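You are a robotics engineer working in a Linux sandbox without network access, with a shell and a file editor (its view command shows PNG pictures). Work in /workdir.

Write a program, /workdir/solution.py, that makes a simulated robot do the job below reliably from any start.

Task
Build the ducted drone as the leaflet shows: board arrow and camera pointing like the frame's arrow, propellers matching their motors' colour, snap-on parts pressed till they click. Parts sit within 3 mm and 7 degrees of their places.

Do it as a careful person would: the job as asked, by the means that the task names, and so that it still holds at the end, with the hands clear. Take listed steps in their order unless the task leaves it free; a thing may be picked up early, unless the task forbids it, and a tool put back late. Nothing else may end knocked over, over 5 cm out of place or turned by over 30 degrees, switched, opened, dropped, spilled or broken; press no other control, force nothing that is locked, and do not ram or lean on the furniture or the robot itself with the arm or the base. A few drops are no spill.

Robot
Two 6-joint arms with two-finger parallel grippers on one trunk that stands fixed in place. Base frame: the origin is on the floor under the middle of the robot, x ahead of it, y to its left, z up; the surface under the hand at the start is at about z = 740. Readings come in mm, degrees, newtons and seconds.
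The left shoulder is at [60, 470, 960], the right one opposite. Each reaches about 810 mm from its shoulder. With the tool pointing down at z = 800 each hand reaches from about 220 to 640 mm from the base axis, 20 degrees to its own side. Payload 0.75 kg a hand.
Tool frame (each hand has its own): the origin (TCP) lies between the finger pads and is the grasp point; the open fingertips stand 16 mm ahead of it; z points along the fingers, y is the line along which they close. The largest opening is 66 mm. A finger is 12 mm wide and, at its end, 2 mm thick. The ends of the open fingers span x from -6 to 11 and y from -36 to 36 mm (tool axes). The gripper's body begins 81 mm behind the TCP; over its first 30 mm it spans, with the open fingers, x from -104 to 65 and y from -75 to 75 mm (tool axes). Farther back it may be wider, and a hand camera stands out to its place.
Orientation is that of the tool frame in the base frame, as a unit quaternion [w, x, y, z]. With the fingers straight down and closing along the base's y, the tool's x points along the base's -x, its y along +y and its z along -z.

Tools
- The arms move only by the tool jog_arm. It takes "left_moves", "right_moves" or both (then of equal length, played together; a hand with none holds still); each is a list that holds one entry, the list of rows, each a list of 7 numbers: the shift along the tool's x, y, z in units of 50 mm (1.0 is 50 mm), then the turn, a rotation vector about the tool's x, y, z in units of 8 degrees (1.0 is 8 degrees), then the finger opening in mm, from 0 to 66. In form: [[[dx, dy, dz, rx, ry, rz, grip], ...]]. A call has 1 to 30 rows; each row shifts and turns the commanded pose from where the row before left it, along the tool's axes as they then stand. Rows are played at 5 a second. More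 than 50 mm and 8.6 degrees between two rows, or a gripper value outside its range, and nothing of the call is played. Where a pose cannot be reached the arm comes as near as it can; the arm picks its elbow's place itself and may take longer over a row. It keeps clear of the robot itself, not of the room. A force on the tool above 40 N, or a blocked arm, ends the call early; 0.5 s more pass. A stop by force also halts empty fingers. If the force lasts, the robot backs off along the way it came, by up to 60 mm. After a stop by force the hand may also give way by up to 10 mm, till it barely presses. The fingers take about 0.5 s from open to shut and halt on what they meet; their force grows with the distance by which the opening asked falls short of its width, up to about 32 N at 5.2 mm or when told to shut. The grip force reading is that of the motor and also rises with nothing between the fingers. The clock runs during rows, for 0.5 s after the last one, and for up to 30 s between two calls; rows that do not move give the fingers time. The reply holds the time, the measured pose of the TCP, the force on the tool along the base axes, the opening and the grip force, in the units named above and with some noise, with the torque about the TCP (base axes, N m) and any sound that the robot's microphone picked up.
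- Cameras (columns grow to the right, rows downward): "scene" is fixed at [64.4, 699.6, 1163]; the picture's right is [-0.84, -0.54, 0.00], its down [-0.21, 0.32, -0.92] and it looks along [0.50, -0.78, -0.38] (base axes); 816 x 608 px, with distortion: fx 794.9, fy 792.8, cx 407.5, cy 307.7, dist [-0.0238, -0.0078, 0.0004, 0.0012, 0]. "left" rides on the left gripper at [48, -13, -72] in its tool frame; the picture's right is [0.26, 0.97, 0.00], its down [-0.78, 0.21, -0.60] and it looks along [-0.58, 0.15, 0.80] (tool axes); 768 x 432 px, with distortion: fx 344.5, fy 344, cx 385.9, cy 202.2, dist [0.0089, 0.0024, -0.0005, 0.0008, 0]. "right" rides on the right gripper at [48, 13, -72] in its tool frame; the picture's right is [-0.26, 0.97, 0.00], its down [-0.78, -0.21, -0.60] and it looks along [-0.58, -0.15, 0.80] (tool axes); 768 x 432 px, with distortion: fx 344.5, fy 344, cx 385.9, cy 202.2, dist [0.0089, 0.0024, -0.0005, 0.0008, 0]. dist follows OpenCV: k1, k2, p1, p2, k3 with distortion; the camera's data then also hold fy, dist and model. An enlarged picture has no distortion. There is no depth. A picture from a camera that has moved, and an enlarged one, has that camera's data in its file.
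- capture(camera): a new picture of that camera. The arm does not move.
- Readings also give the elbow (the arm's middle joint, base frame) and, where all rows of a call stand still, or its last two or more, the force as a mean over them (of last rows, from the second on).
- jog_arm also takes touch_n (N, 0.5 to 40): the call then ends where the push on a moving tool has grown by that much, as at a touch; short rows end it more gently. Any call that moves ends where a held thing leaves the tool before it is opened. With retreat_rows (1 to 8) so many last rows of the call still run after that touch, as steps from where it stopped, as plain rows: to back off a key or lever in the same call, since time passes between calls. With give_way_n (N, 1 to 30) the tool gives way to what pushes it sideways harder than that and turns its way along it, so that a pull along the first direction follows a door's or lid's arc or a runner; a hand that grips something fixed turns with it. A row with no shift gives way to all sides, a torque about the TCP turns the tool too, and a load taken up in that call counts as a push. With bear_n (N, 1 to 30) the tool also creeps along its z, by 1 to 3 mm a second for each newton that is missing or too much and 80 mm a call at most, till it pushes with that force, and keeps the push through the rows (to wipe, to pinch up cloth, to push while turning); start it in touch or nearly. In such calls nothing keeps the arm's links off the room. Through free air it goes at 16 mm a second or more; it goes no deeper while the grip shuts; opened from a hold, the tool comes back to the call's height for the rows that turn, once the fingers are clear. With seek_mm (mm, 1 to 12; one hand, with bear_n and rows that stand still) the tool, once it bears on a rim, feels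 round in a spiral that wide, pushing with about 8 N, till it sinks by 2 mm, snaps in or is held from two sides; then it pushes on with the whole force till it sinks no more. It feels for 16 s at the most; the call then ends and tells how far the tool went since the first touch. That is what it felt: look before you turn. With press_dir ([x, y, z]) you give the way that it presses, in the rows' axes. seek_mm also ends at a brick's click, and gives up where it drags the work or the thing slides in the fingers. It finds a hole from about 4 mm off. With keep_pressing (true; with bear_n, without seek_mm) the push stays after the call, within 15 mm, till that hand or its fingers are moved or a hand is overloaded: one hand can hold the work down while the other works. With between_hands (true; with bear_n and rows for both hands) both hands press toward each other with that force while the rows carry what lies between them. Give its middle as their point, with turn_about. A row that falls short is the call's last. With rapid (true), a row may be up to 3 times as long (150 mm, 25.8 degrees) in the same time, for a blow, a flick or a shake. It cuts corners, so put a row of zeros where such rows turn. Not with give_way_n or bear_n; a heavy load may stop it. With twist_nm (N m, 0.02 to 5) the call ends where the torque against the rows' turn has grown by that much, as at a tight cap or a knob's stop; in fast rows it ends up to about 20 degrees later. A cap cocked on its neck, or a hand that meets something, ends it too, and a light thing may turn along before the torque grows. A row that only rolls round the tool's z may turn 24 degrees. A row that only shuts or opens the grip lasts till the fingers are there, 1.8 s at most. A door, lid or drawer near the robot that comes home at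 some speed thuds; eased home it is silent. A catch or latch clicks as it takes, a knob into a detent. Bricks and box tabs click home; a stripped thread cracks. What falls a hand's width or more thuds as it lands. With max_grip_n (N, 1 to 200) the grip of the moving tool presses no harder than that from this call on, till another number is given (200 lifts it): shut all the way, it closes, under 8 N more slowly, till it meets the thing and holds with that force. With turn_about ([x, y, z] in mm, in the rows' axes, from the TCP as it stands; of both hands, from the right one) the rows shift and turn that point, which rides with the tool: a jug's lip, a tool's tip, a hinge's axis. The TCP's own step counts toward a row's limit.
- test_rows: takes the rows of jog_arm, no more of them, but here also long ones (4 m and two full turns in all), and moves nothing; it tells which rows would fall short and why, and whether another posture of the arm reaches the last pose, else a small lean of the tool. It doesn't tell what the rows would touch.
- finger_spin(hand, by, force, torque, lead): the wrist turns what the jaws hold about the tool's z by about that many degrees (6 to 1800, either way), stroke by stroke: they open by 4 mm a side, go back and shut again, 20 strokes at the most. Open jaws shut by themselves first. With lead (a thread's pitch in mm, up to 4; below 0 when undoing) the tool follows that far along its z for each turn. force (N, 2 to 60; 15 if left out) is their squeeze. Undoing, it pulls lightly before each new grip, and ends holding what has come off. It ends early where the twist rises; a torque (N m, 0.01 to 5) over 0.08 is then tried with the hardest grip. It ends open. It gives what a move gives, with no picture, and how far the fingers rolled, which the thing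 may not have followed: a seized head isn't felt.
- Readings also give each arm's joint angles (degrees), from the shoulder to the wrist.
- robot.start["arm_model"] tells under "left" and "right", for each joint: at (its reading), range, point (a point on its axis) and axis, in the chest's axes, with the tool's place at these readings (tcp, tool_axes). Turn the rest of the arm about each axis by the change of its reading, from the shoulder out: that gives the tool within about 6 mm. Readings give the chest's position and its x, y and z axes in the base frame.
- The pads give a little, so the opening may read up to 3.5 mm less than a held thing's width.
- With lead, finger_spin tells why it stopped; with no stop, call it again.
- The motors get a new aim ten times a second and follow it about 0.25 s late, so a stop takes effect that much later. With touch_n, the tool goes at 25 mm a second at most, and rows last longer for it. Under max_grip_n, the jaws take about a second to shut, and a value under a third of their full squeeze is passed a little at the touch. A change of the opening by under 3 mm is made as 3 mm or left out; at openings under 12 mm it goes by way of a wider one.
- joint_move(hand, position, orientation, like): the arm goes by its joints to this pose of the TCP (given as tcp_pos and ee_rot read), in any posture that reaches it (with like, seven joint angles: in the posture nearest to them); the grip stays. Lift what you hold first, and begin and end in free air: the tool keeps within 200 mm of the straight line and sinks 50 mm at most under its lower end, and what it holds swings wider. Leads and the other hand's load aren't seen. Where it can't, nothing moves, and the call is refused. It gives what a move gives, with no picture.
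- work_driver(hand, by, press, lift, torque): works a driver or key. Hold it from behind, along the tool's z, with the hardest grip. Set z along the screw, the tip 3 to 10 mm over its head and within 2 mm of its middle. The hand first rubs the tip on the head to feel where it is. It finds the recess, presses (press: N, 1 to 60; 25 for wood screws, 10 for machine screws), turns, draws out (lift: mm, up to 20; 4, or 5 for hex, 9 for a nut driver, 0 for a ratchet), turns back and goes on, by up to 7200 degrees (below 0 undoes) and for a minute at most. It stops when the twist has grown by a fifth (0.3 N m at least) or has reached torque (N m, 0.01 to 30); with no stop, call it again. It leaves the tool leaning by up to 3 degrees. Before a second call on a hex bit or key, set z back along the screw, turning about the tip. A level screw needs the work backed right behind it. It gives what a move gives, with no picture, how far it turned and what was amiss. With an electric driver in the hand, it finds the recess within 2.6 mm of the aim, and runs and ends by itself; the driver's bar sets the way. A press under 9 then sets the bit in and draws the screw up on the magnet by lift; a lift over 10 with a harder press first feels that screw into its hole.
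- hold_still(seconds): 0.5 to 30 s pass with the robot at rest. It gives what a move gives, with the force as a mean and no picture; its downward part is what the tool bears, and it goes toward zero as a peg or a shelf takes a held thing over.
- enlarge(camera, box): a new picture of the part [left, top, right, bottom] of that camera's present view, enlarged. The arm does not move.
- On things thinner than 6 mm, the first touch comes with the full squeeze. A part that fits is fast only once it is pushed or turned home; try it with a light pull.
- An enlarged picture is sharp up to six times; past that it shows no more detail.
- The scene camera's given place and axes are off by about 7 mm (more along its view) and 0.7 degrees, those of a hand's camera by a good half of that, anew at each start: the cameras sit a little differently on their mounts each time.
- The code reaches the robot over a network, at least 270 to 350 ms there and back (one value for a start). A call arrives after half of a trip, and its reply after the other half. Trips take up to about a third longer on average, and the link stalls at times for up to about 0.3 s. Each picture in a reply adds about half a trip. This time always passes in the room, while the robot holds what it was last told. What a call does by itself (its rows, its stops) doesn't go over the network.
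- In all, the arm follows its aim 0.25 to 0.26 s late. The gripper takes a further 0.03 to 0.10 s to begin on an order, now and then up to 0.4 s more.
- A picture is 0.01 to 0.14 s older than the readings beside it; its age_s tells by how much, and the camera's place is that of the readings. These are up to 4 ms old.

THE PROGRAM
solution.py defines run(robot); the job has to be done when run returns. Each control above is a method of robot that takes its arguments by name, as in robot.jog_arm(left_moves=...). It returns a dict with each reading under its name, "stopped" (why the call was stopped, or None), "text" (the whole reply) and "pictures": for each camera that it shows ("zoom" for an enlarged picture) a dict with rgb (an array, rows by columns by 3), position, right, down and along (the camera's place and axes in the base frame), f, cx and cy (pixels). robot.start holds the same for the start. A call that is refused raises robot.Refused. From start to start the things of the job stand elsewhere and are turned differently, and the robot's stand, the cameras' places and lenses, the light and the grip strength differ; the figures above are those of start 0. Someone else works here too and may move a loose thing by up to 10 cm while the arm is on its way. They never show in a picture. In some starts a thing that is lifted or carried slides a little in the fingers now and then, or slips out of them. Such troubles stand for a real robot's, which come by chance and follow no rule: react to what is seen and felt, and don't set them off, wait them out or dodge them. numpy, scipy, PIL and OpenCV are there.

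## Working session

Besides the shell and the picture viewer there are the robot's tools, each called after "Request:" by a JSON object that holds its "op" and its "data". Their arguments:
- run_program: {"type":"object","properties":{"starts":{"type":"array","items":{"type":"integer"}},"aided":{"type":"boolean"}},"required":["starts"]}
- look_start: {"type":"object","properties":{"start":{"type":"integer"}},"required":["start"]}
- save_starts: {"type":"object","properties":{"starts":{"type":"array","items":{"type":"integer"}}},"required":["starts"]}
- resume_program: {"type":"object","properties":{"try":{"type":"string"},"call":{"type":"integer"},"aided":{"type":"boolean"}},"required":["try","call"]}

Start 0 reads:
t: 0.0
left_tcp_pos: [379.4, 174.0, 979.3]
left_ee_rot: [-0.005, 0.002, 1.0, 0.006]
left_force: [0.1, 0.1, 0.1]
left_moment: [-0.03, 0.09, -0.03]
left_grip_width: 65.9
left_grasp_force: 0.1
left_joint angles: [42.9, 16.7, 0.0, 83.2, 0.0, 81.1, 42.7]
left_elbow: [165.1, 373.1, 1230.1]
right_tcp_pos: [343.2, -78.1, 983.4]
right_ee_rot: [-0.004, -0.003, 1.0, -0.006]
right_force: [-0.2, -0.4, -0.1]
right_moment: [-0.01, 0.01, 0.04]
right_grip_width: 65.9
right_grasp_force: 0.0
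right_joint angles: [54.1, 26.5, 0.0, 67.1, 0.0, 87.3, 53.8]
right_elbow: [170.0, -317.9, 1202.3]
chest position: [-0.1, 0.1, 960.0]
chest axes: [[1.0, 0.0, 0.0], [0.0, 1.0, 0.0], [0.0, 0.0, 1.0]]
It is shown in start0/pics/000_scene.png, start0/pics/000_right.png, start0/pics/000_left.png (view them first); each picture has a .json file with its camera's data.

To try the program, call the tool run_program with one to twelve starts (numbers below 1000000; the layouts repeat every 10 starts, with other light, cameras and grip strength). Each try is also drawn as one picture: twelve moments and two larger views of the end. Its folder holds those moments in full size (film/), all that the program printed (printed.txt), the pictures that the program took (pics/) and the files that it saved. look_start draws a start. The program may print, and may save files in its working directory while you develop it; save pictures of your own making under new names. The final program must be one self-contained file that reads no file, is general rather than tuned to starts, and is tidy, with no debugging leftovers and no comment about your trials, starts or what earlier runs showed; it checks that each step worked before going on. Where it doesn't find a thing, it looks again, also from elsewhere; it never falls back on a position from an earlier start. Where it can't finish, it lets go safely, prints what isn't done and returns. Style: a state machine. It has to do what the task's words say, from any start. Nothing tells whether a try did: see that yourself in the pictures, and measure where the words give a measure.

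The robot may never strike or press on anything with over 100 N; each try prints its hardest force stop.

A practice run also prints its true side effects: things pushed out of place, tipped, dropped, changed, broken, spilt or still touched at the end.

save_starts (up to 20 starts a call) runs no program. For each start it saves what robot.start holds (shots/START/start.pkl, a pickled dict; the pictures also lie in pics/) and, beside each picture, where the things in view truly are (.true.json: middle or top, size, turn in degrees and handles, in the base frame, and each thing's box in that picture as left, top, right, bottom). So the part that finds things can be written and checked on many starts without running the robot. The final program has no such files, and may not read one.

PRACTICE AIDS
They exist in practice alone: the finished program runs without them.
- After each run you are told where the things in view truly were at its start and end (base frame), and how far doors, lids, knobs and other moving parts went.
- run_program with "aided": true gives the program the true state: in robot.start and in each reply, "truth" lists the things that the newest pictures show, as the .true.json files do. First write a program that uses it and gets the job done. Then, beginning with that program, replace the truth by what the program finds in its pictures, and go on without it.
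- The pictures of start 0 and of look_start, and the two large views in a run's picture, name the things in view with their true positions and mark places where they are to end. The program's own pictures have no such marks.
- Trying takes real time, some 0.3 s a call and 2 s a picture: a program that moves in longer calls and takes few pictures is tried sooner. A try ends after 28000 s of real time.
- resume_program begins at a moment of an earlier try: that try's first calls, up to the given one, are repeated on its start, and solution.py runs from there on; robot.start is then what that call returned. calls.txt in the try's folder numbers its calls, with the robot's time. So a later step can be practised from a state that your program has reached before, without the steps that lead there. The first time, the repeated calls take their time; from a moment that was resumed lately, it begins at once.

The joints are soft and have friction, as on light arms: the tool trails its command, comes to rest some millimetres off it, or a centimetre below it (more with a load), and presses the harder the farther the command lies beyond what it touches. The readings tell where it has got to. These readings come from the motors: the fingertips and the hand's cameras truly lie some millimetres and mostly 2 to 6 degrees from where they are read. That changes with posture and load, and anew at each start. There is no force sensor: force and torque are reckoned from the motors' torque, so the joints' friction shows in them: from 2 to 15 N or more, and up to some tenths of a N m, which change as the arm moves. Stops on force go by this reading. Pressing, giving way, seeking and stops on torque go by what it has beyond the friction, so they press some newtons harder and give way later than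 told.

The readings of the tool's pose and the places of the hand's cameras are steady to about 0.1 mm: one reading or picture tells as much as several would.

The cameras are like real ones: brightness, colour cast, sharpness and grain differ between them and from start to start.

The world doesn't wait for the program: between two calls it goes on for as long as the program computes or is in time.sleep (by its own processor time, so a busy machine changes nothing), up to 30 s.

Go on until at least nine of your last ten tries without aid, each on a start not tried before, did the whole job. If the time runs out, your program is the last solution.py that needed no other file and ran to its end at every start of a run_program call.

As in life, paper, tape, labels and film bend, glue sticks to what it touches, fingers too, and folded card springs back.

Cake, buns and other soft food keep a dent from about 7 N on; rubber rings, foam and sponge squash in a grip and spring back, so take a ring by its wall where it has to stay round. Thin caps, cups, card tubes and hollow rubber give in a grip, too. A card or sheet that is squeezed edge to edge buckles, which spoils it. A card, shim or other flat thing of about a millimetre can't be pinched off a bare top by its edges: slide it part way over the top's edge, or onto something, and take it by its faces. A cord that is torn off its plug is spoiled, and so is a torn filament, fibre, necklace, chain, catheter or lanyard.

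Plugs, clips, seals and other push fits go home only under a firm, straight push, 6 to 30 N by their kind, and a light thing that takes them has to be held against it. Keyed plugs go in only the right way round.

```bash
cd /workdir; ls -laR . | head -50; cat start0/pics/*.json; nproc; free -g; python3 -c "import cv2, scipy, numpy, sys; print(cv2.__version__, scipy.__version__, numpy.__version__, sys.version)"
```

```text
.:
total 16
drwxr-xr-x  4 agent agent 4096 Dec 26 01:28 .
drwxr-xr-x 22 root  root  4096 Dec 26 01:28 ..
drwxr-xr-x  2 agent agent 4096 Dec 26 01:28 pics
drwxr-xr-x  3 agent agent 4096 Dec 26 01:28 start0

./pics:
total 8
drwxr-xr-x 2 agent agent 4096 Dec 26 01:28 .
drwxr-xr-x 4 agent agent 4096 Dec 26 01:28 ..

./start0:
total 12
drwxr-xr-x 3 agent agent 4096 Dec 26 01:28 .
drwxr-xr-x 4 agent agent 4096 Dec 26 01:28 ..
drwxr-xr-x 2 agent agent 4096 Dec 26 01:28 pics

./start0/pics:
total 1464
drwxr-xr-x 2 agent agent   4096 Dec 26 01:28 .
drwxr-xr-x 3 agent agent   4096 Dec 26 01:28 ..
-rw-r--r-- 1 agent agent    274 Jan  1  1970 000_left.json
-rw-r--r-- 1 agent agent 387452 Jan  1  1970 000_left.png
-rw-r--r-- 1 agent agent    276 Jan  1  1970 000_right.json
-rw-r--r-- 1 agent agent 461147 Jan  1  1970 000_right.png
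-rw-r--r-- 1 agent agent    275 Jan  1  1970 000_scene.json
-rw-r--r-- 1 agent agent 623630 Jan  1  1970 000_scene.png
{"position": [332.1, 160.3, 1052.2], "right": [-0.2546, 0.9669, 0.0132], "down": [0.7822, 0.1979, 0.5908], "along": [0.5686, 0.1608, -0.8068], "f": 344.5, "cx": 385.9, "cy": 202.2, "fy": 344.0, "dist": [0.0089, 0.0024, -0.0005, 0.0008, 0], "model": "radial", "age_s": 0.024}{"position": [295.3, -64.8, 1055.2], "right": [0.2497, 0.9682, -0.0152], "down": [0.7824, -0.1924, 0.5923], "along": [0.5706, -0.1597, -0.8056], "f": 344.5, "cx": 385.9, "cy": 202.2, "fy": 344.0, "dist": [0.0089, 0.0024, -0.0005, 0.0008, 0], "model": "radial", "age_s": 0.033}{"position": [64.4, 699.6, 1163.0], "right": [-0.8396, -0.5433, 0.0], "down": [-0.2082, 0.3218, -0.9236], "along": [0.5018, -0.7755, -0.3833], "f": 794.9, "cx": 407.5, "cy": 307.7, "fy": 792.8, "dist": [-0.0238, -0.0078, 0.0004, 0.0012, 0], "model": "radial", "age_s": 0.022}2
               total        used        free      shared  buff/cache   available
Mem:               3           0           3           0           0           3
Swap:              0           0           0
4.12.0 1.16.1 2.3.5 3.13.15 (main, Aug  5 2026, 12:25:43) [GCC 15.3.0]
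```

View /workdir/start0/pics/000_scene.png

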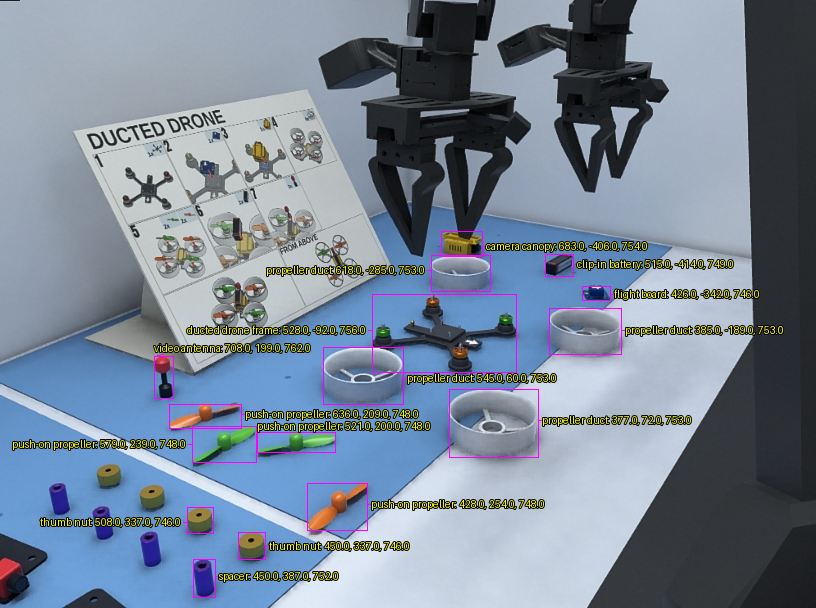

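View /workdir/start0/pics/000_right.png

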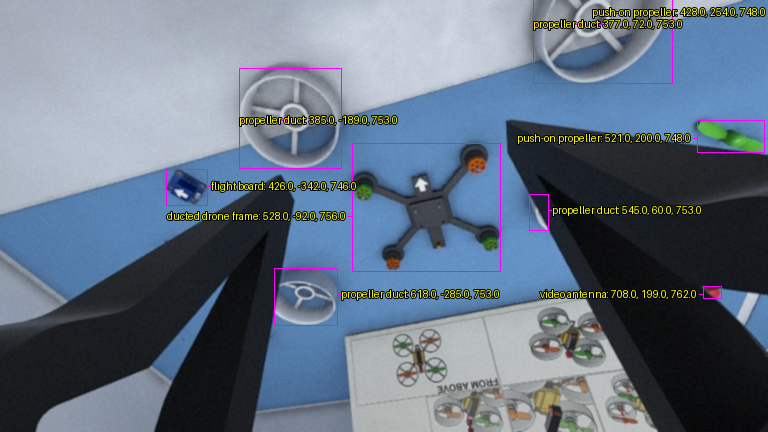

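View /workdir/start0/pics/000_left.png

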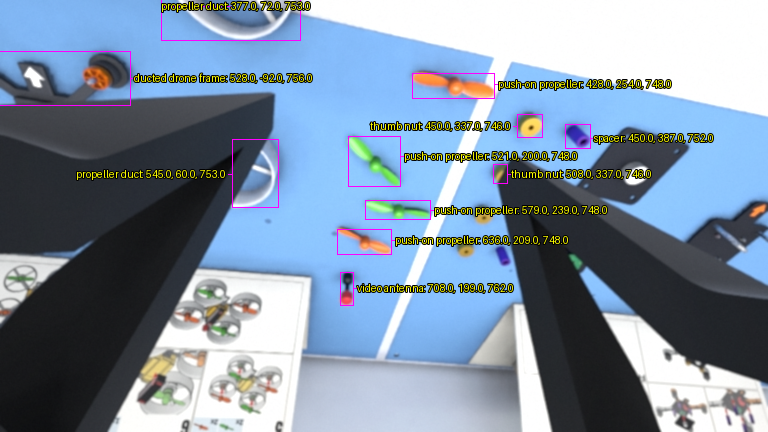

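Request:
{"op": "save_starts", "data": {"starts": [0,1,2,3,4,5,6,7,8,9,10,11,12,13,14,15,16,17,18,19]}}

```text
shots/0: start.pkl, pics/000_scene.true.json, pics/000_right.true.json, pics/000_left.true.json
shots/1: start.pkl, pics/000_scene.true.json, pics/000_right.true.json, pics/000_left.true.json
shots/2: start.pkl, pics/000_scene.true.json, pics/000_right.true.json, pics/000_left.true.json
shots/3: start.pkl, pics/000_scene.true.json, pics/000_right.true.json, pics/000_left.true.json
shots/4: start.pkl, pics/000_scene.true.json, pics/000_right.true.json, pics/000_left.true.json
shots/5: start.pkl, pics/000_scene.true.json, pics/000_right.true.json, pics/000_left.true.json
shots/6: start.pkl, pics/000_scene.true.json, pics/000_right.true.json, pics/000_left.true.json
shots/7: start.pkl, pics/000_scene.true.json, pics/000_right.true.json, pics/000_left.true.json
shots/8: start.pkl, pics/000_scene.true.json, pics/000_right.true.json, pics/000_left.true.json
shots/9: start.pkl, pics/000_scene.true.json, pics/000_right.true.json, pics/000_left.true.json
shots/10: start.pkl, pics/000_scene.true.json, pics/000_right.true.json, pics/000_left.true.json
shots/11: start.pkl, pics/000_scene.true.json, pics/000_right.true.json, pics/000_left.true.json
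shots/12: start.pkl, pics/000_scene.true.json, pics/000_right.true.json, pics/000_left.true.json
shots/13: start.pkl, pics/000_scene.true.json, pics/000_right.true.json, pics/000_left.true.json
shots/14: start.pkl, pics/000_scene.true.json, pics/000_right.true.json, pics/000_left.true.json
shots/15: start.pkl, pics/000_scene.true.json, pics/000_right.true.json, pics/000_left.true.json
shots/16: start.pkl, pics/000_scene.true.json, pics/000_right.true.json, pics/000_left.true.json
shots/17: start.pkl, pics/000_scene.true.json, pics/000_right.true.json, pics/000_left.true.json
shots/18: start.pkl, pics/000_scene.true.json, pics/000_right.true.json, pics/000_left.true.json
shots/19: start.pkl, pics/000_scene.true.json, pics/000_right.true.json, pics/000_left.true.json
```

```bash
cd /workdir; ls -R shots | head -40; cat shots/0/pics/*scene.true.json; pip list 2>/dev/null
```

```text
shots:
0
1
10
11
12
13
14
15
16
17
18
19
2
3
4
5
6
7
8
9

shots/0:
pics
start.pkl

shots/0/pics:
000_left.json
000_left.png
000_left.true.json
000_right.json
000_right.png
000_right.true.json
000_scene.json
000_scene.png
000_scene.true.json

shots/1:
pics
start.pkl
{"time_s": 0.0, "things": [{"name": "ducted drone frame", "centre": [528.0, -92.0, 756.0], "size": [144.0, 136.0, 32.0], "yaw": -90.0, "tilt": 0, "foot_top_z": [740.0, 772.0], "box": [372, 294, 516, 372]}, {"name": "flight board", "centre": [426.0, -342.0, 746.0], "size": [34.0, 34.0, 13.0], "yaw": -57.0, "tilt": 0, "foot_top_z": [740.0, 753.0], "box": [582, 286, 610, 300]}, {"name": "propeller duct", "centre": [377.0, 72.0, 753.0], "size": [85.0, 85.0, 26.0], "yaw": -97.0, "tilt": 0, "foot_top_z": [740.0, 766.0], "box": [449, 389, 538, 457]}, {"name": "propeller duct", "centre": [385.0, -189.0, 753.0], "size": [85.0, 85.0, 26.0], "yaw":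 -73.0, "tilt": 0, "foot_top_z": [740.0, 766.0], "box": [549, 308, 621, 354]}, {"name": "propeller duct", "centre": [618.0, -285.0, 753.0], "size": [85.0, 85.0, 26.0], "yaw": -90.0, "tilt": 0, "foot_top_z": [740.0, 766.0], "box": [431, 255, 490, 291]}, {"name": "propeller duct", "centre": [545.0, 60.0, 753.0], "size": [85.0, 85.0, 26.0], "yaw": -61.0, "tilt": 0, "foot_top_z": [740.0, 766.0], "box": [323, 347, 403, 404]}, {"name": "push-on propeller", "centre": [428.0, 254.0, 748.0], "size": [76.0, 13.0, 16.0], "yaw": -90.0, "tilt": 0, "foot_top_z": [740.0, 756.0], "box": [307, 483, 367, 530]}, {"name": "push-on propeller", "centre": [579.0, 239.0, 748.0], "size": [76.0, 13.0, 16.0], "yaw": -93.0, "tilt": 0, "foot_top_z": [740.0, 756.0], "box": [192, 426, 256, 462]}, {"name": "push-on propeller", "centre": [636.0, 209.0, 748.0], "size": [76.0, 13.0, 16.0], "yaw": -112.0, "tilt": 0, "foot_top_z": [740.0, 756.0], "box": [169, 404, 241, 428]}, {"name": "push-on propeller", "centre": [521.0, 200.0, 748.0], "size": [76.0, 13.0, 16.0], "yaw": -127.0, "tilt": 0, "foot_top_z": [740.0, 756.0], "box": [257, 432, 335, 452]}, {"name": "camera canopy", "centre": [683.0, -406.0, 754.0], "size": [43.0, 65.0, 29.0], "yaw": -90.0, "tilt": 0, "foot_top_z": [740.0, 769.0], "box": [441, 231, 482, 256]}, {"name": "clip-in battery", "centre": [515.0, -414.0, 749.0], "size": [19.0, 58.0, 18.0], "yaw": -4.0, "tilt": 0, "foot_top_z": [740.0, 758.0], "box": [545, 254, 573, 276]}, {"name": "video antenna", "centre": [708.0, 199.0, 762.0], "size": [16.0, 16.0, 45.0], "yaw": -86.0, "tilt": 0, "foot_top_z": [740.0, 785.0], "box": [154, 356, 173, 398]}, {"name": "thumb nut", "centre": [450.0, 337.0, 746.0], "size": [19.0, 20.0, 13.0], "yaw": -90.0, "tilt": 0, "foot_top_z": [740.0, 753.0], "box": [238,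 532, 265, 559]}, {"name": "thumb nut", "centre": [508.0, 337.0, 746.0], "size": [19.0, 20.0, 13.0], "yaw": -90.0, "tilt": 0, "foot_top_z": [740.0, 753.0], "box": [187, 507, 213, 533]}, {"name": "spacer", "centre": [450.0, 387.0, 752.0], "size": [12.0, 12.0, 24.0], "yaw": -90.0, "tilt": 0, "foot_top_z": [740.0, 764.0], "box": [193, 559, 215, 597]}]}
```

```bash
cd /workdir; cat > lay.py <<'E'
import json,pickle,numpy as np
for s in range(20):
    T={}
    for c in ['scene','left','right']:
        for t in json.load(open(f'shots/{s}/pics/000_{c}.true.json'))['things']:
            T[(t['name'],tuple(t['centre']))]=t
    d=pickle.load(open(f'shots/{s}/start.pkl','rb'))
    if s<11:
        print('START',s,d['left_tcp_pos'],d['right_tcp_pos'],d['chest position'] if 'chest position' in d else '')
        for k in sorted(T): print('   ',k[0],T[k]['centre'],T[k]['size'],T[k]['yaw'],T[k].get('handles',''))
for k,v in d.items():
    if k!='pictures': print(k,v)
for k,v in d['pictures'].items(): print(k,{a:b for a,b in v.items() if a!='rgb'})
E
python3 lay.py
python3 -c "
from PIL import Image
ims=[Image.open(f'shots/{s}/pics/000_scene.png') for s in range(10)]
for j in range(2):
  W=Image.new('RGB',(816*2,608*3))
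  for i,im in enumerate(ims[j*5:j*5+5]): W.paste(im,((i%2)*816,(i//2)*608))
  W.save(f'/tmp/m{j}.png')
"
```

```text
START 0 [379.4, 174.0, 979.3] [343.2, -78.1, 983.4] [-0.1, 0.1, 960.0]
    camera canopy [683.0, -406.0, 754.0] [43.0, 65.0, 29.0] -90.0 
    clip-in battery [515.0, -414.0, 749.0] [19.0, 58.0, 18.0] -4.0 
    ducted drone frame [528.0, -92.0, 756.0] [144.0, 136.0, 32.0] -90.0 
    flight board [426.0, -342.0, 746.0] [34.0, 34.0, 13.0] -57.0 
    propeller duct [377.0, 72.0, 753.0] [85.0, 85.0, 26.0] -97.0 
    propeller duct [385.0, -189.0, 753.0] [85.0, 85.0, 26.0] -73.0 
    propeller duct [545.0, 60.0, 753.0] [85.0, 85.0, 26.0] -61.0 
    propeller duct [618.0, -285.0, 753.0] [85.0, 85.0, 26.0] -90.0 
    push-on propeller [428.0, 254.0, 748.0] [76.0, 13.0, 16.0] -90.0 
    push-on propeller [521.0, 200.0, 748.0] [76.0, 13.0, 16.0] -127.0 
    push-on propeller [579.0, 239.0, 748.0] [76.0, 13.0, 16.0] -93.0 
    push-on propeller [636.0, 209.0, 748.0] [76.0, 13.0, 16.0] -112.0 
    spacer [450.0, 387.0, 752.0] [12.0, 12.0, 24.0] -90.0 
    thumb nut [450.0, 337.0, 746.0] [19.0, 20.0, 13.0] -90.0 
    thumb nut [508.0, 337.0, 746.0] [19.0, 20.0, 13.0] -90.0 
    video antenna [708.0, 199.0, 762.0] [16.0, 16.0, 45.0] -86.0 
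START 1 [317.9, 154.8, 1050.0] [333.2, -115.0, 1012.6] [-0.1, -0.1, 960.0]
    camera canopy [583.0, -395.0, 754.0] [43.0, 65.0, 29.0] -110.0 
    clip-in battery [502.0, -362.0, 749.0] [19.0, 58.0, 18.0] 16.0 
    ducted drone frame [569.0, -67.0, 756.0] [144.0, 136.0, 32.0] -87.0 
    flight board [467.0, -438.0, 746.0] [34.0, 34.0, 13.0] -65.0 
    propeller duct [441.0, 78.0, 753.0] [85.0, 85.0, 26.0] -105.0 
    propeller duct [453.0, -256.0, 753.0] [85.0, 85.0, 26.0] -80.0 
    propeller duct [566.0, 97.0, 753.0] [85.0, 85.0, 26.0] -68.0 
    propeller duct [599.0, -266.0, 753.0] [85.0, 85.0, 26.0] -89.0 
    push-on propeller [421.0, 207.0, 748.0] [76.0, 13.0, 16.0] -87.0 
    push-on propeller [455.0, 263.0, 748.0] [76.0, 13.0, 16.0] -86.0 
    push-on propeller [580.0, 255.0, 748.0] [76.0, 13.0, 16.0] -115.0 
    push-on propeller [660.0, 179.0, 748.0] [76.0, 13.0, 16.0] -108.0 
    spacer [450.0, 387.0, 752.0] [12.0, 12.0, 24.0] -90.0 
    thumb nut [450.0, 337.0, 746.0] [19.0, 20.0, 13.0] -90.0 
    thumb nut [508.0, 337.0, 746.0] [19.0, 20.0, 13.0] -90.0 
    video antenna [722.0, 244.0, 762.0] [16.0, 16.0, 45.0] -120.0 
START 2 [379.1, 174.8, 975.2] [319.4, -150.3, 1060.8] [0.1, -0.0, 960.0]
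    camera canopy [631.0, -398.0, 754.0] [43.0, 65.0, 29.0] -104.0 
    clip-in battery [530.0, -399.0, 749.0] [19.0, 58.0, 18.0] -4.0 
    ducted drone frame [555.0, -118.0, 756.0] [144.0, 136.0, 32.0] -95.0 
    flight board [468.0, -388.0, 746.0] [34.0, 34.0, 13.0] -72.0 
    propeller duct [367.0, 0.0, 753.0] [85.0, 85.0, 26.0] -73.0 
    propeller duct [372.0, -217.0, 753.0] [85.0, 85.0, 26.0] -120.0 
    propeller duct [634.0, -310.0, 753.0] [85.0, 85.0, 26.0] -91.0 
    propeller duct [654.0, 93.0, 753.0] [85.0, 85.0, 26.0] -80.0 
    push-on propeller [460.0, 124.0, 748.0] [76.0, 13.0, 16.0] -79.0 
    push-on propeller [462.0, 218.0, 748.0] [76.0, 13.0, 16.0] -67.0 
    push-on propeller [601.0, 208.0, 748.0] [76.0, 13.0, 16.0] -79.0 
    push-on propeller [676.0, 214.0, 748.0] [76.0, 13.0, 16.0] -81.0 
    spacer [450.0, 387.0, 752.0] [12.0, 12.0, 24.0] -90.0 
    thumb nut [450.0, 337.0, 746.0] [19.0, 20.0, 13.0] -90.0 
    thumb nut [508.0, 337.0, 746.0] [19.0, 20.0, 13.0] -90.0 
    video antenna [570.0, 135.0, 762.0] [16.0, 16.0, 45.0] -122.0 
START 3 [381.3, 168.0, 977.7] [331.9, -119.5, 1048.7] [0.1, 0.0, 960.0]
    camera canopy [614.0, -356.0, 754.0] [43.0, 65.0, 29.0] -102.0 
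    clip-in battery [527.0, -423.0, 749.0] [19.0, 58.0, 18.0] -10.0 
    ducted drone frame [566.0, -56.0, 756.0] [144.0, 136.0, 32.0] -108.0 
    flight board [449.0, -356.0, 746.0] [34.0, 34.0, 13.0] -84.0 
    propeller duct [393.0, 67.0, 753.0] [85.0, 85.0, 26.0] -92.0 
    propeller duct [394.0, -173.0, 753.0] [85.0, 85.0, 26.0] -57.0 
    propeller duct [592.0, -249.0, 753.0] [85.0, 85.0, 26.0] -116.0 
    propeller duct [630.0, 99.0, 753.0] [85.0, 85.0, 26.0] -86.0 
    push-on propeller [452.0, 166.0, 748.0] [76.0, 13.0, 16.0] -107.0 
    push-on propeller [530.0, 141.0, 748.0] [76.0, 13.0, 16.0] -76.0 
    push-on propeller [579.0, 246.0, 748.0] [76.0, 13.0, 16.0] -106.0 
    push-on propeller [644.0, 218.0, 748.0] [76.0, 13.0, 16.0] -102.0 
    spacer [450.0, 387.0, 752.0] [12.0, 12.0, 24.0] -90.0 
    thumb nut [450.0, 337.0, 746.0] [19.0, 20.0, 13.0] -90.0 
    thumb nut [508.0, 337.0, 746.0] [19.0, 20.0, 13.0] -90.0 
    video antenna [712.0, 208.0, 762.0] [16.0, 16.0, 45.0] -76.0 
START 4 [368.2, 197.2, 1010.0] [266.5, -111.5, 1076.8] [0.0, -0.1, 959.9]
    camera canopy [632.0, -401.0, 754.0] [43.0, 65.0, 29.0] -84.0 
    clip-in battery [520.0, -418.0, 749.0] [19.0, 58.0, 18.0] 7.0 
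    ducted drone frame [531.0, -91.0, 756.0] [144.0, 136.0, 32.0] -72.0 
    propeller duct [462.0, -289.0, 753.0] [85.0, 85.0, 26.0] -76.0 
    propeller duct [477.0, 100.0, 753.0] [85.0, 85.0, 26.0] -82.0 
    propeller duct [649.0, 67.0, 753.0] [85.0, 85.0, 26.0] -80.0 
    propeller duct [652.0, -268.0, 753.0] [85.0, 85.0, 26.0] -99.0 
    push-on propeller [353.0, 142.0, 748.0] [76.0, 13.0, 16.0] -113.0 
    push-on propeller [456.0, 228.0, 748.0] [76.0, 13.0, 16.0] -74.0 
    push-on propeller [553.0, 250.0, 748.0] [76.0, 13.0, 16.0] -71.0 
    push-on propeller [649.0, 202.0, 748.0] [76.0, 13.0, 16.0] -79.0 
    spacer [450.0, 387.0, 752.0] [12.0, 12.0, 24.0] -90.0 
    spacer [508.0, 387.0, 752.0] [12.0, 12.0, 24.0] -90.0 
    thumb nut [450.0, 337.0, 746.0] [19.0, 20.0, 13.0] -90.0 
    thumb nut [508.0, 337.0, 746.0] [19.0, 20.0, 13.0] -90.0 
    video antenna [553.0, 145.0, 762.0] [16.0, 16.0, 45.0] -69.0 
START 5 [376.2, 179.9, 995.4] [272.1, -96.1, 1068.0] [-0.0, 0.1, 960.1]
    camera canopy [610.0, -416.0, 754.0] [43.0, 65.0, 29.0] -89.0 
    clip-in battery [547.0, -366.0, 749.0] [19.0, 58.0, 18.0] 6.0 
    ducted drone frame [561.0, -122.0, 756.0] [144.0, 136.0, 32.0] -91.0 
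    flight board [324.0, -356.0, 746.0] [34.0, 34.0, 13.0] -79.0 
    propeller duct [398.0, 54.0, 753.0] [85.0, 85.0, 26.0] -67.0 
    propeller duct [402.0, -255.0, 753.0] [85.0, 85.0, 26.0] -68.0 
    propeller duct [520.0, 81.0, 753.0] [85.0, 85.0, 26.0] -76.0 
    propeller duct [578.0, -258.0, 753.0] [85.0, 85.0, 26.0] -92.0 
    push-on propeller [322.0, 196.0, 748.0] [76.0, 13.0, 16.0] -50.0 
    push-on propeller [479.0, 225.0, 748.0] [76.0, 13.0, 16.0] -109.0 
    push-on propeller [607.0, 242.0, 748.0] [76.0, 13.0, 16.0] -98.0 
    push-on propeller [612.0, 90.0, 748.0] [76.0, 13.0, 16.0] -101.0 
    spacer [450.0, 387.0, 752.0] [12.0, 12.0, 24.0] -90.0 
    thumb nut [450.0, 337.0, 746.0] [19.0, 20.0, 13.0] -90.0 
    thumb nut [508.0, 337.0, 746.0] [19.0, 20.0, 13.0] -90.0 
    video antenna [662.0, 257.0, 762.0] [16.0, 16.0, 45.0] -63.0 
START 6 [366.5, 199.9, 1033.0] [337.4, -103.9, 1037.5] [0.0, 0.1, 960.0]
    camera canopy [607.0, -360.0, 754.0] [43.0, 65.0, 29.0] -82.0 
    clip-in battery [504.0, -418.0, 749.0] [19.0, 58.0, 18.0] -13.0 
    ducted drone frame [524.0, -111.0, 756.0] [144.0, 136.0, 32.0] -86.0 
    flight board [324.0, -291.0, 746.0] [34.0, 34.0, 13.0] -79.0 
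    propeller duct [439.0, 102.0, 753.0] [85.0, 85.0, 26.0] -65.0 
    propeller duct [490.0, -264.0, 753.0] [85.0, 85.0, 26.0] -66.0 
    propeller duct [573.0, 108.0, 753.0] [85.0, 85.0, 26.0] -103.0 
    propeller duct [676.0, -264.0, 753.0] [85.0, 85.0, 26.0] -98.0 
    push-on propeller [358.0, 222.0, 748.0] [76.0, 13.0, 16.0] -91.0 
    push-on propeller [468.0, 240.0, 748.0] [76.0, 13.0, 16.0] -101.0 
    push-on propeller [571.0, 213.0, 748.0] [76.0, 13.0, 16.0] -90.0 
    push-on propeller [620.0, 216.0, 748.0] [76.0, 13.0, 16.0] -89.0 
    spacer [450.0, 387.0, 752.0] [12.0, 12.0, 24.0] -90.0 
    thumb nut [450.0, 337.0, 746.0] [19.0, 20.0, 13.0] -90.0 
    thumb nut [508.0, 337.0, 746.0] [19.0, 20.0, 13.0] -90.0 
    video antenna [678.0, 191.0, 762.0] [16.0, 16.0, 45.0] -68.0 
START 7 [263.4, 120.1, 1068.3] [331.1, -120.3, 994.1] [-0.1, -0.1, 959.9]
    camera canopy [645.0, -353.0, 754.0] [43.0, 65.0, 29.0] -84.0 
    clip-in battery [553.0, -395.0, 749.0] [19.0, 58.0, 18.0] 25.0 
    ducted drone frame [587.0, -107.0, 756.0] [144.0, 136.0, 32.0] -75.0 
    flight board [496.0, -429.0, 746.0] [34.0, 34.0, 13.0] -104.0 
    propeller duct [418.0, -257.0, 753.0] [85.0, 85.0, 26.0] -114.0 
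    propeller duct [500.0, 65.0, 753.0] [85.0, 85.0, 26.0] -112.0 
    propeller duct [624.0, -265.0, 753.0] [85.0, 85.0, 26.0] -96.0 
    propeller duct [637.0, 60.0, 753.0] [85.0, 85.0, 26.0] -92.0 
    push-on propeller [423.0, 239.0, 748.0] [76.0, 13.0, 16.0] -111.0 
    push-on propeller [501.0, 195.0, 748.0] [76.0, 13.0, 16.0] -111.0 
    push-on propeller [553.0, 258.0, 748.0] [76.0, 13.0, 16.0] -78.0 
    push-on propeller [623.0, 240.0, 748.0] [76.0, 13.0, 16.0] -67.0 
    thumb nut [450.0, 337.0, 746.0] [19.0, 20.0, 13.0] -90.0 
    video antenna [656.0, 176.0, 762.0] [16.0, 16.0, 45.0] -118.0 
START 8 [377.0, 178.7, 1003.7] [371.2, -190.5, 1006.7] [-0.0, 0.0, 959.9]
    camera canopy [685.0, -413.0, 754.0] [43.0, 65.0, 29.0] -99.0 
    clip-in battery [546.0, -369.0, 749.0] [19.0, 58.0, 18.0] 1.0 
    ducted drone frame [539.0, -114.0, 756.0] [144.0, 136.0, 32.0] -54.0 
    flight board [550.0, -440.0, 746.0] [34.0, 34.0, 13.0] -94.0 
    propeller duct [469.0, -291.0, 753.0] [85.0, 85.0, 26.0] -85.0 
    propeller duct [501.0, 55.0, 753.0] [85.0, 85.0, 26.0] -80.0 
    propeller duct [629.0, -292.0, 753.0] [85.0, 85.0, 26.0] -104.0 
    propeller duct [637.0, 71.0, 753.0] [85.0, 85.0, 26.0] -101.0 
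    push-on propeller [395.0, 112.0, 748.0] [76.0, 13.0, 16.0] -84.0 
    push-on propeller [443.0, 215.0, 748.0] [76.0, 13.0, 16.0] -103.0 
    push-on propeller [527.0, 164.0, 748.0] [76.0, 13.0, 16.0] -99.0 
    push-on propeller [672.0, 192.0, 748.0] [76.0, 13.0, 16.0] -103.0 
    spacer [450.0, 387.0, 752.0] [12.0, 12.0, 24.0] -90.0 
    thumb nut [450.0, 337.0, 746.0] [19.0, 20.0, 13.0] -90.0 
    thumb nut [508.0, 337.0, 746.0] [19.0, 20.0, 13.0] -90.0 
    video antenna [601.0, 145.0, 762.0] [16.0, 16.0, 45.0] -78.0 
START 9 [322.5, 144.8, 1019.9] [266.8, -109.3, 1063.6] [0.1, -0.0, 960.1]
    camera canopy [720.0, -379.0, 754.0] [43.0, 65.0, 29.0] -77.0 
    clip-in battery [543.0, -429.0, 749.0] [19.0, 58.0, 18.0] 13.0 
    ducted drone frame [568.0, -104.0, 756.0] [144.0, 136.0, 32.0] -106.0 
    flight board [365.0, -378.0, 746.0] [34.0, 34.0, 13.0] -47.0 
    propeller duct [407.0, -259.0, 753.0] [85.0, 85.0, 26.0] -86.0 
    propeller duct [471.0, 88.0, 753.0] [85.0, 85.0, 26.0] -68.0 
    propeller duct [528.0, -268.0, 753.0] [85.0, 85.0, 26.0] -51.0 
    propeller duct [602.0, 115.0, 753.0] [85.0, 85.0, 26.0] -91.0 
    push-on propeller [368.0, 140.0, 748.0] [76.0, 13.0, 16.0] -123.0 
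    push-on propeller [466.0, 208.0, 748.0] [76.0, 13.0, 16.0] -112.0 
    push-on propeller [549.0, 214.0, 748.0] [76.0, 13.0, 16.0] -94.0 
    push-on propeller [605.0, 228.0, 748.0] [76.0, 13.0, 16.0] -94.0 
    spacer [450.0, 387.0, 752.0] [12.0, 12.0, 24.0] -90.0 
    thumb nut [450.0, 337.0, 746.0] [19.0, 20.0, 13.0] -90.0 
    thumb nut [508.0, 337.0, 746.0] [19.0, 20.0, 13.0] -90.0 
    video antenna [663.0, 228.0, 762.0] [16.0, 16.0, 45.0] -118.0 
START 10 [357.8, 216.0, 1066.4] [271.1, -99.0, 1068.6] [0.3, -0.0, 960.1]
    camera canopy [683.0, -406.0, 754.0] [43.0, 65.0, 29.0] -90.0 
    clip-in battery [515.0, -414.0, 749.0] [19.0, 58.0, 18.0] -4.0 
    ducted drone frame [528.0, -92.0, 756.0] [144.0, 136.0, 32.0] -90.0 
    flight board [426.0, -342.0, 746.0] [34.0, 34.0, 13.0] -57.0 
    propeller duct [377.0, 72.0, 753.0] [85.0, 85.0, 26.0] -97.0 
    propeller duct [385.0, -189.0, 753.0] [85.0, 85.0, 26.0] -73.0 
    propeller duct [545.0, 60.0, 753.0] [85.0, 85.0, 26.0] -61.0 
    propeller duct [618.0, -285.0, 753.0] [85.0, 85.0, 26.0] -90.0 
    push-on propeller [428.0, 254.0, 748.0] [76.0, 13.0, 16.0] -90.0 
    push-on propeller [521.0, 200.0, 748.0] [76.0, 13.0, 16.0] -127.0 
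    push-on propeller [579.0, 239.0, 748.0] [76.0, 13.0, 16.0] -93.0 
    push-on propeller [636.0, 209.0, 748.0] [76.0, 13.0, 16.0] -112.0 
    spacer [450.0, 387.0, 752.0] [12.0, 12.0, 24.0] -90.0 
    thumb nut [450.0, 337.0, 746.0] [19.0, 20.0, 13.0] -90.0 
    thumb nut [508.0, 337.0, 746.0] [19.0, 20.0, 13.0] -90.0 
    video antenna [708.0, 199.0, 762.0] [16.0, 16.0, 45.0] -86.0 
stopped None
text t: 0.0
left_tcp_pos: [329.0, 128.3, 1038.1]
left_ee_rot: [-0.004, 0.002, 1.0, 0.006]
left_force: [1.0, 0.1, 0.6]
left_moment: [0.01, -0.01, 0.04]
left_grip_width: 66.0
left_grasp_force: 0.0
left_joint angles: [51.8, 15.6, 0.0, 73.5, -0.1, 91.8, 51.6]
left_elbow: [145.0, 362.1, 1233.0]
right_tcp_pos: [317.3, -154.3, 1048.0]
right_ee_rot: [-0.005, -0.002, 1.0, -0.005]
right_force: [0.0, -0.1, 1.4]
right_moment: [-0.05, 0.01, -0.01]
right_grip_width: 66.0
right_grasp_force: 0.1
right_joint angles: [50.8, 9.9, 0.0, 79.6, 0.1, 91.4, 50.5]
right_elbow: [130.0, -384.0, 1245.0]
chest position: [-0.0, -0.0, 959.9]
chest axes: [[1.0, 0.0, 0.0], [0.0, 1.0, 0.0], [0.0, 0.0, 1.0]]
t 0.0
left_tcp_pos [329.0, 128.3, 1038.1]
left_ee_rot [-0.004, 0.002, 1.0, 0.006]
left_force [1.0, 0.1, 0.6]
left_moment [0.01, -0.01, 0.04]
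left_grip_width 66.0
left_grasp_force 0.0
left_joint angles [51.8, 15.6, 0.0, 73.5, -0.1, 91.8, 51.6]
left_elbow [145.0, 362.1, 1233.0]
right_tcp_pos [317.3, -154.3, 1048.0]
right_ee_rot [-0.005, -0.002, 1.0, -0.005]
right_force [0.0, -0.1, 1.4]
right_moment [-0.05, 0.01, -0.01]
right_grip_width 66.0
right_grasp_force 0.1
right_joint angles [50.8, 9.9, 0.0, 79.6, 0.1, 91.4, 50.5]
right_elbow [130.0, -384.0, 1245.0]
chest position [-0.0, -0.0, 959.9]
chest axes [[1.0, 0.0, 0.0], [0.0, 1.0, 0.0], [0.0, 0.0, 1.0]]
arm_model {'left': {'at': [51.81, 15.6, 0.0, 73.47, -0.06, 91.83, 51.56], 'range': [[-175.0, 175.0], [-104.0, 70.0], [0.0, 0.0], [2.0, 178.0], [-175.0, 175.0], [-105.0, 126.0], [-175.0, 175.0]], 'point': [[60.0, 470.0, -48.0], [60.0, 470.0, 0.0], [60.0, 470.0, 0.0], [145.4, 361.5, 272.9], [269.0, 204.3, 276.2], [330.8, 125.8, 277.8], [329.9, 127.1, 173.1]], 'axis': [[0.0, 0.0, -1.0], [0.7859, 0.6183, 0.0], [0.0, 0.0, 0.0], [0.7859, 0.6183, 0.0], [-0.6182, 0.7858, -0.0162], [0.7859, 0.6183, 0.001], [0.0089, -0.013, 0.9999]], 'slides': [False, False, False, False, False, False, False], 'tcp': [329.1, 128.3, 78.1], 'tool_axes': [[-1.0, 0.0035, 0.0081], [0.0036, 0.9999, 0.0129], [-0.0081, 0.013, -0.9999]]}, 'right': {'at': [50.77, 9.94, 0.0, 79.58, 0.13, 91.41, 50.53], 'range': [[-175.0, 175.0], [-104.0, 70.0], [0.0, 0.0], [2.0, 178.0], [-175.0, 175.0], [-105.0, 126.0], [-175.0, 175.0]], 'point': [[60.0, -470.0, -48.0], [60.0, -470.0, 0.0], [60.0, -470.0, 0.0], [129.9, -384.5, 285.2], [256.3, -229.5, 286.9], [319.6, -152.1, 287.7], [318.3, -153.3, 183.0]], 'axis': [[0.0, 0.0, 1.0], [-0.7746, 0.6325, 0.0], [0.0, 0.0, 0.0], [-0.7746, 0.6325, 0.0], [0.6325, 0.7745, 0.0084], [-0.7746, 0.6325, 0.0023], [-0.012, -0.0112, -0.9999]], 'slides': [False, False, False, False, False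, False, False], 'tcp': [317.3, -154.3, 88.0], 'tool_axes': [[-0.9999, -0.0033, 0.0113], [-0.0035, 0.9999, -0.0111], [-0.0112, -0.0112, -0.9999]]}}
scene {'position': array([ 257.9,  700.9, 1244.2]), 'right': array([-0.9776, -0.2105,  0.    ]), 'down': array([-0.0962,  0.4469, -0.8894]), 'along': array([ 0.1872, -0.8695, -0.4571]), 'f': 709.3, 'cx': 407.5, 'cy': 307.7, 'fy': 707.4, 'dist': array([-0.0238, -0.0078,  0.0004,  0.0012,  0.    ]), 'model': 'radial', 'age_s': 0.084}
right {'position': array([ 269.7, -140.9, 1120.1]), 'right': array([ 0.2532,  0.9674, -0.0132]), 'down': array([ 0.7819, -0.1966,  0.5916]), 'along': array([ 0.5697, -0.1602, -0.8062]), 'f': 344.5, 'cx': 385.9, 'cy': 202.2, 'fy': 344.0, 'dist': array([ 0.0089,  0.0024, -0.0005,  0.0008,  0.    ]), 'model': 'radial', 'age_s': 0.05}
left {'position': array([ 281.1,  114.7, 1110.9]), 'right': array([-0.2517,  0.9677,  0.014 ]), 'down': array([0.7804, 0.1945, 0.5943]), 'along': array([ 0.5724,  0.1605, -0.8041]), 'f': 344.5, 'cx': 385.9, 'cy': 202.2, 'fy': 344.0, 'dist': array([ 0.0089,  0.0024, -0.0005,  0.0008,  0.    ]), 'model': 'radial', 'age_s': 0.053}
```

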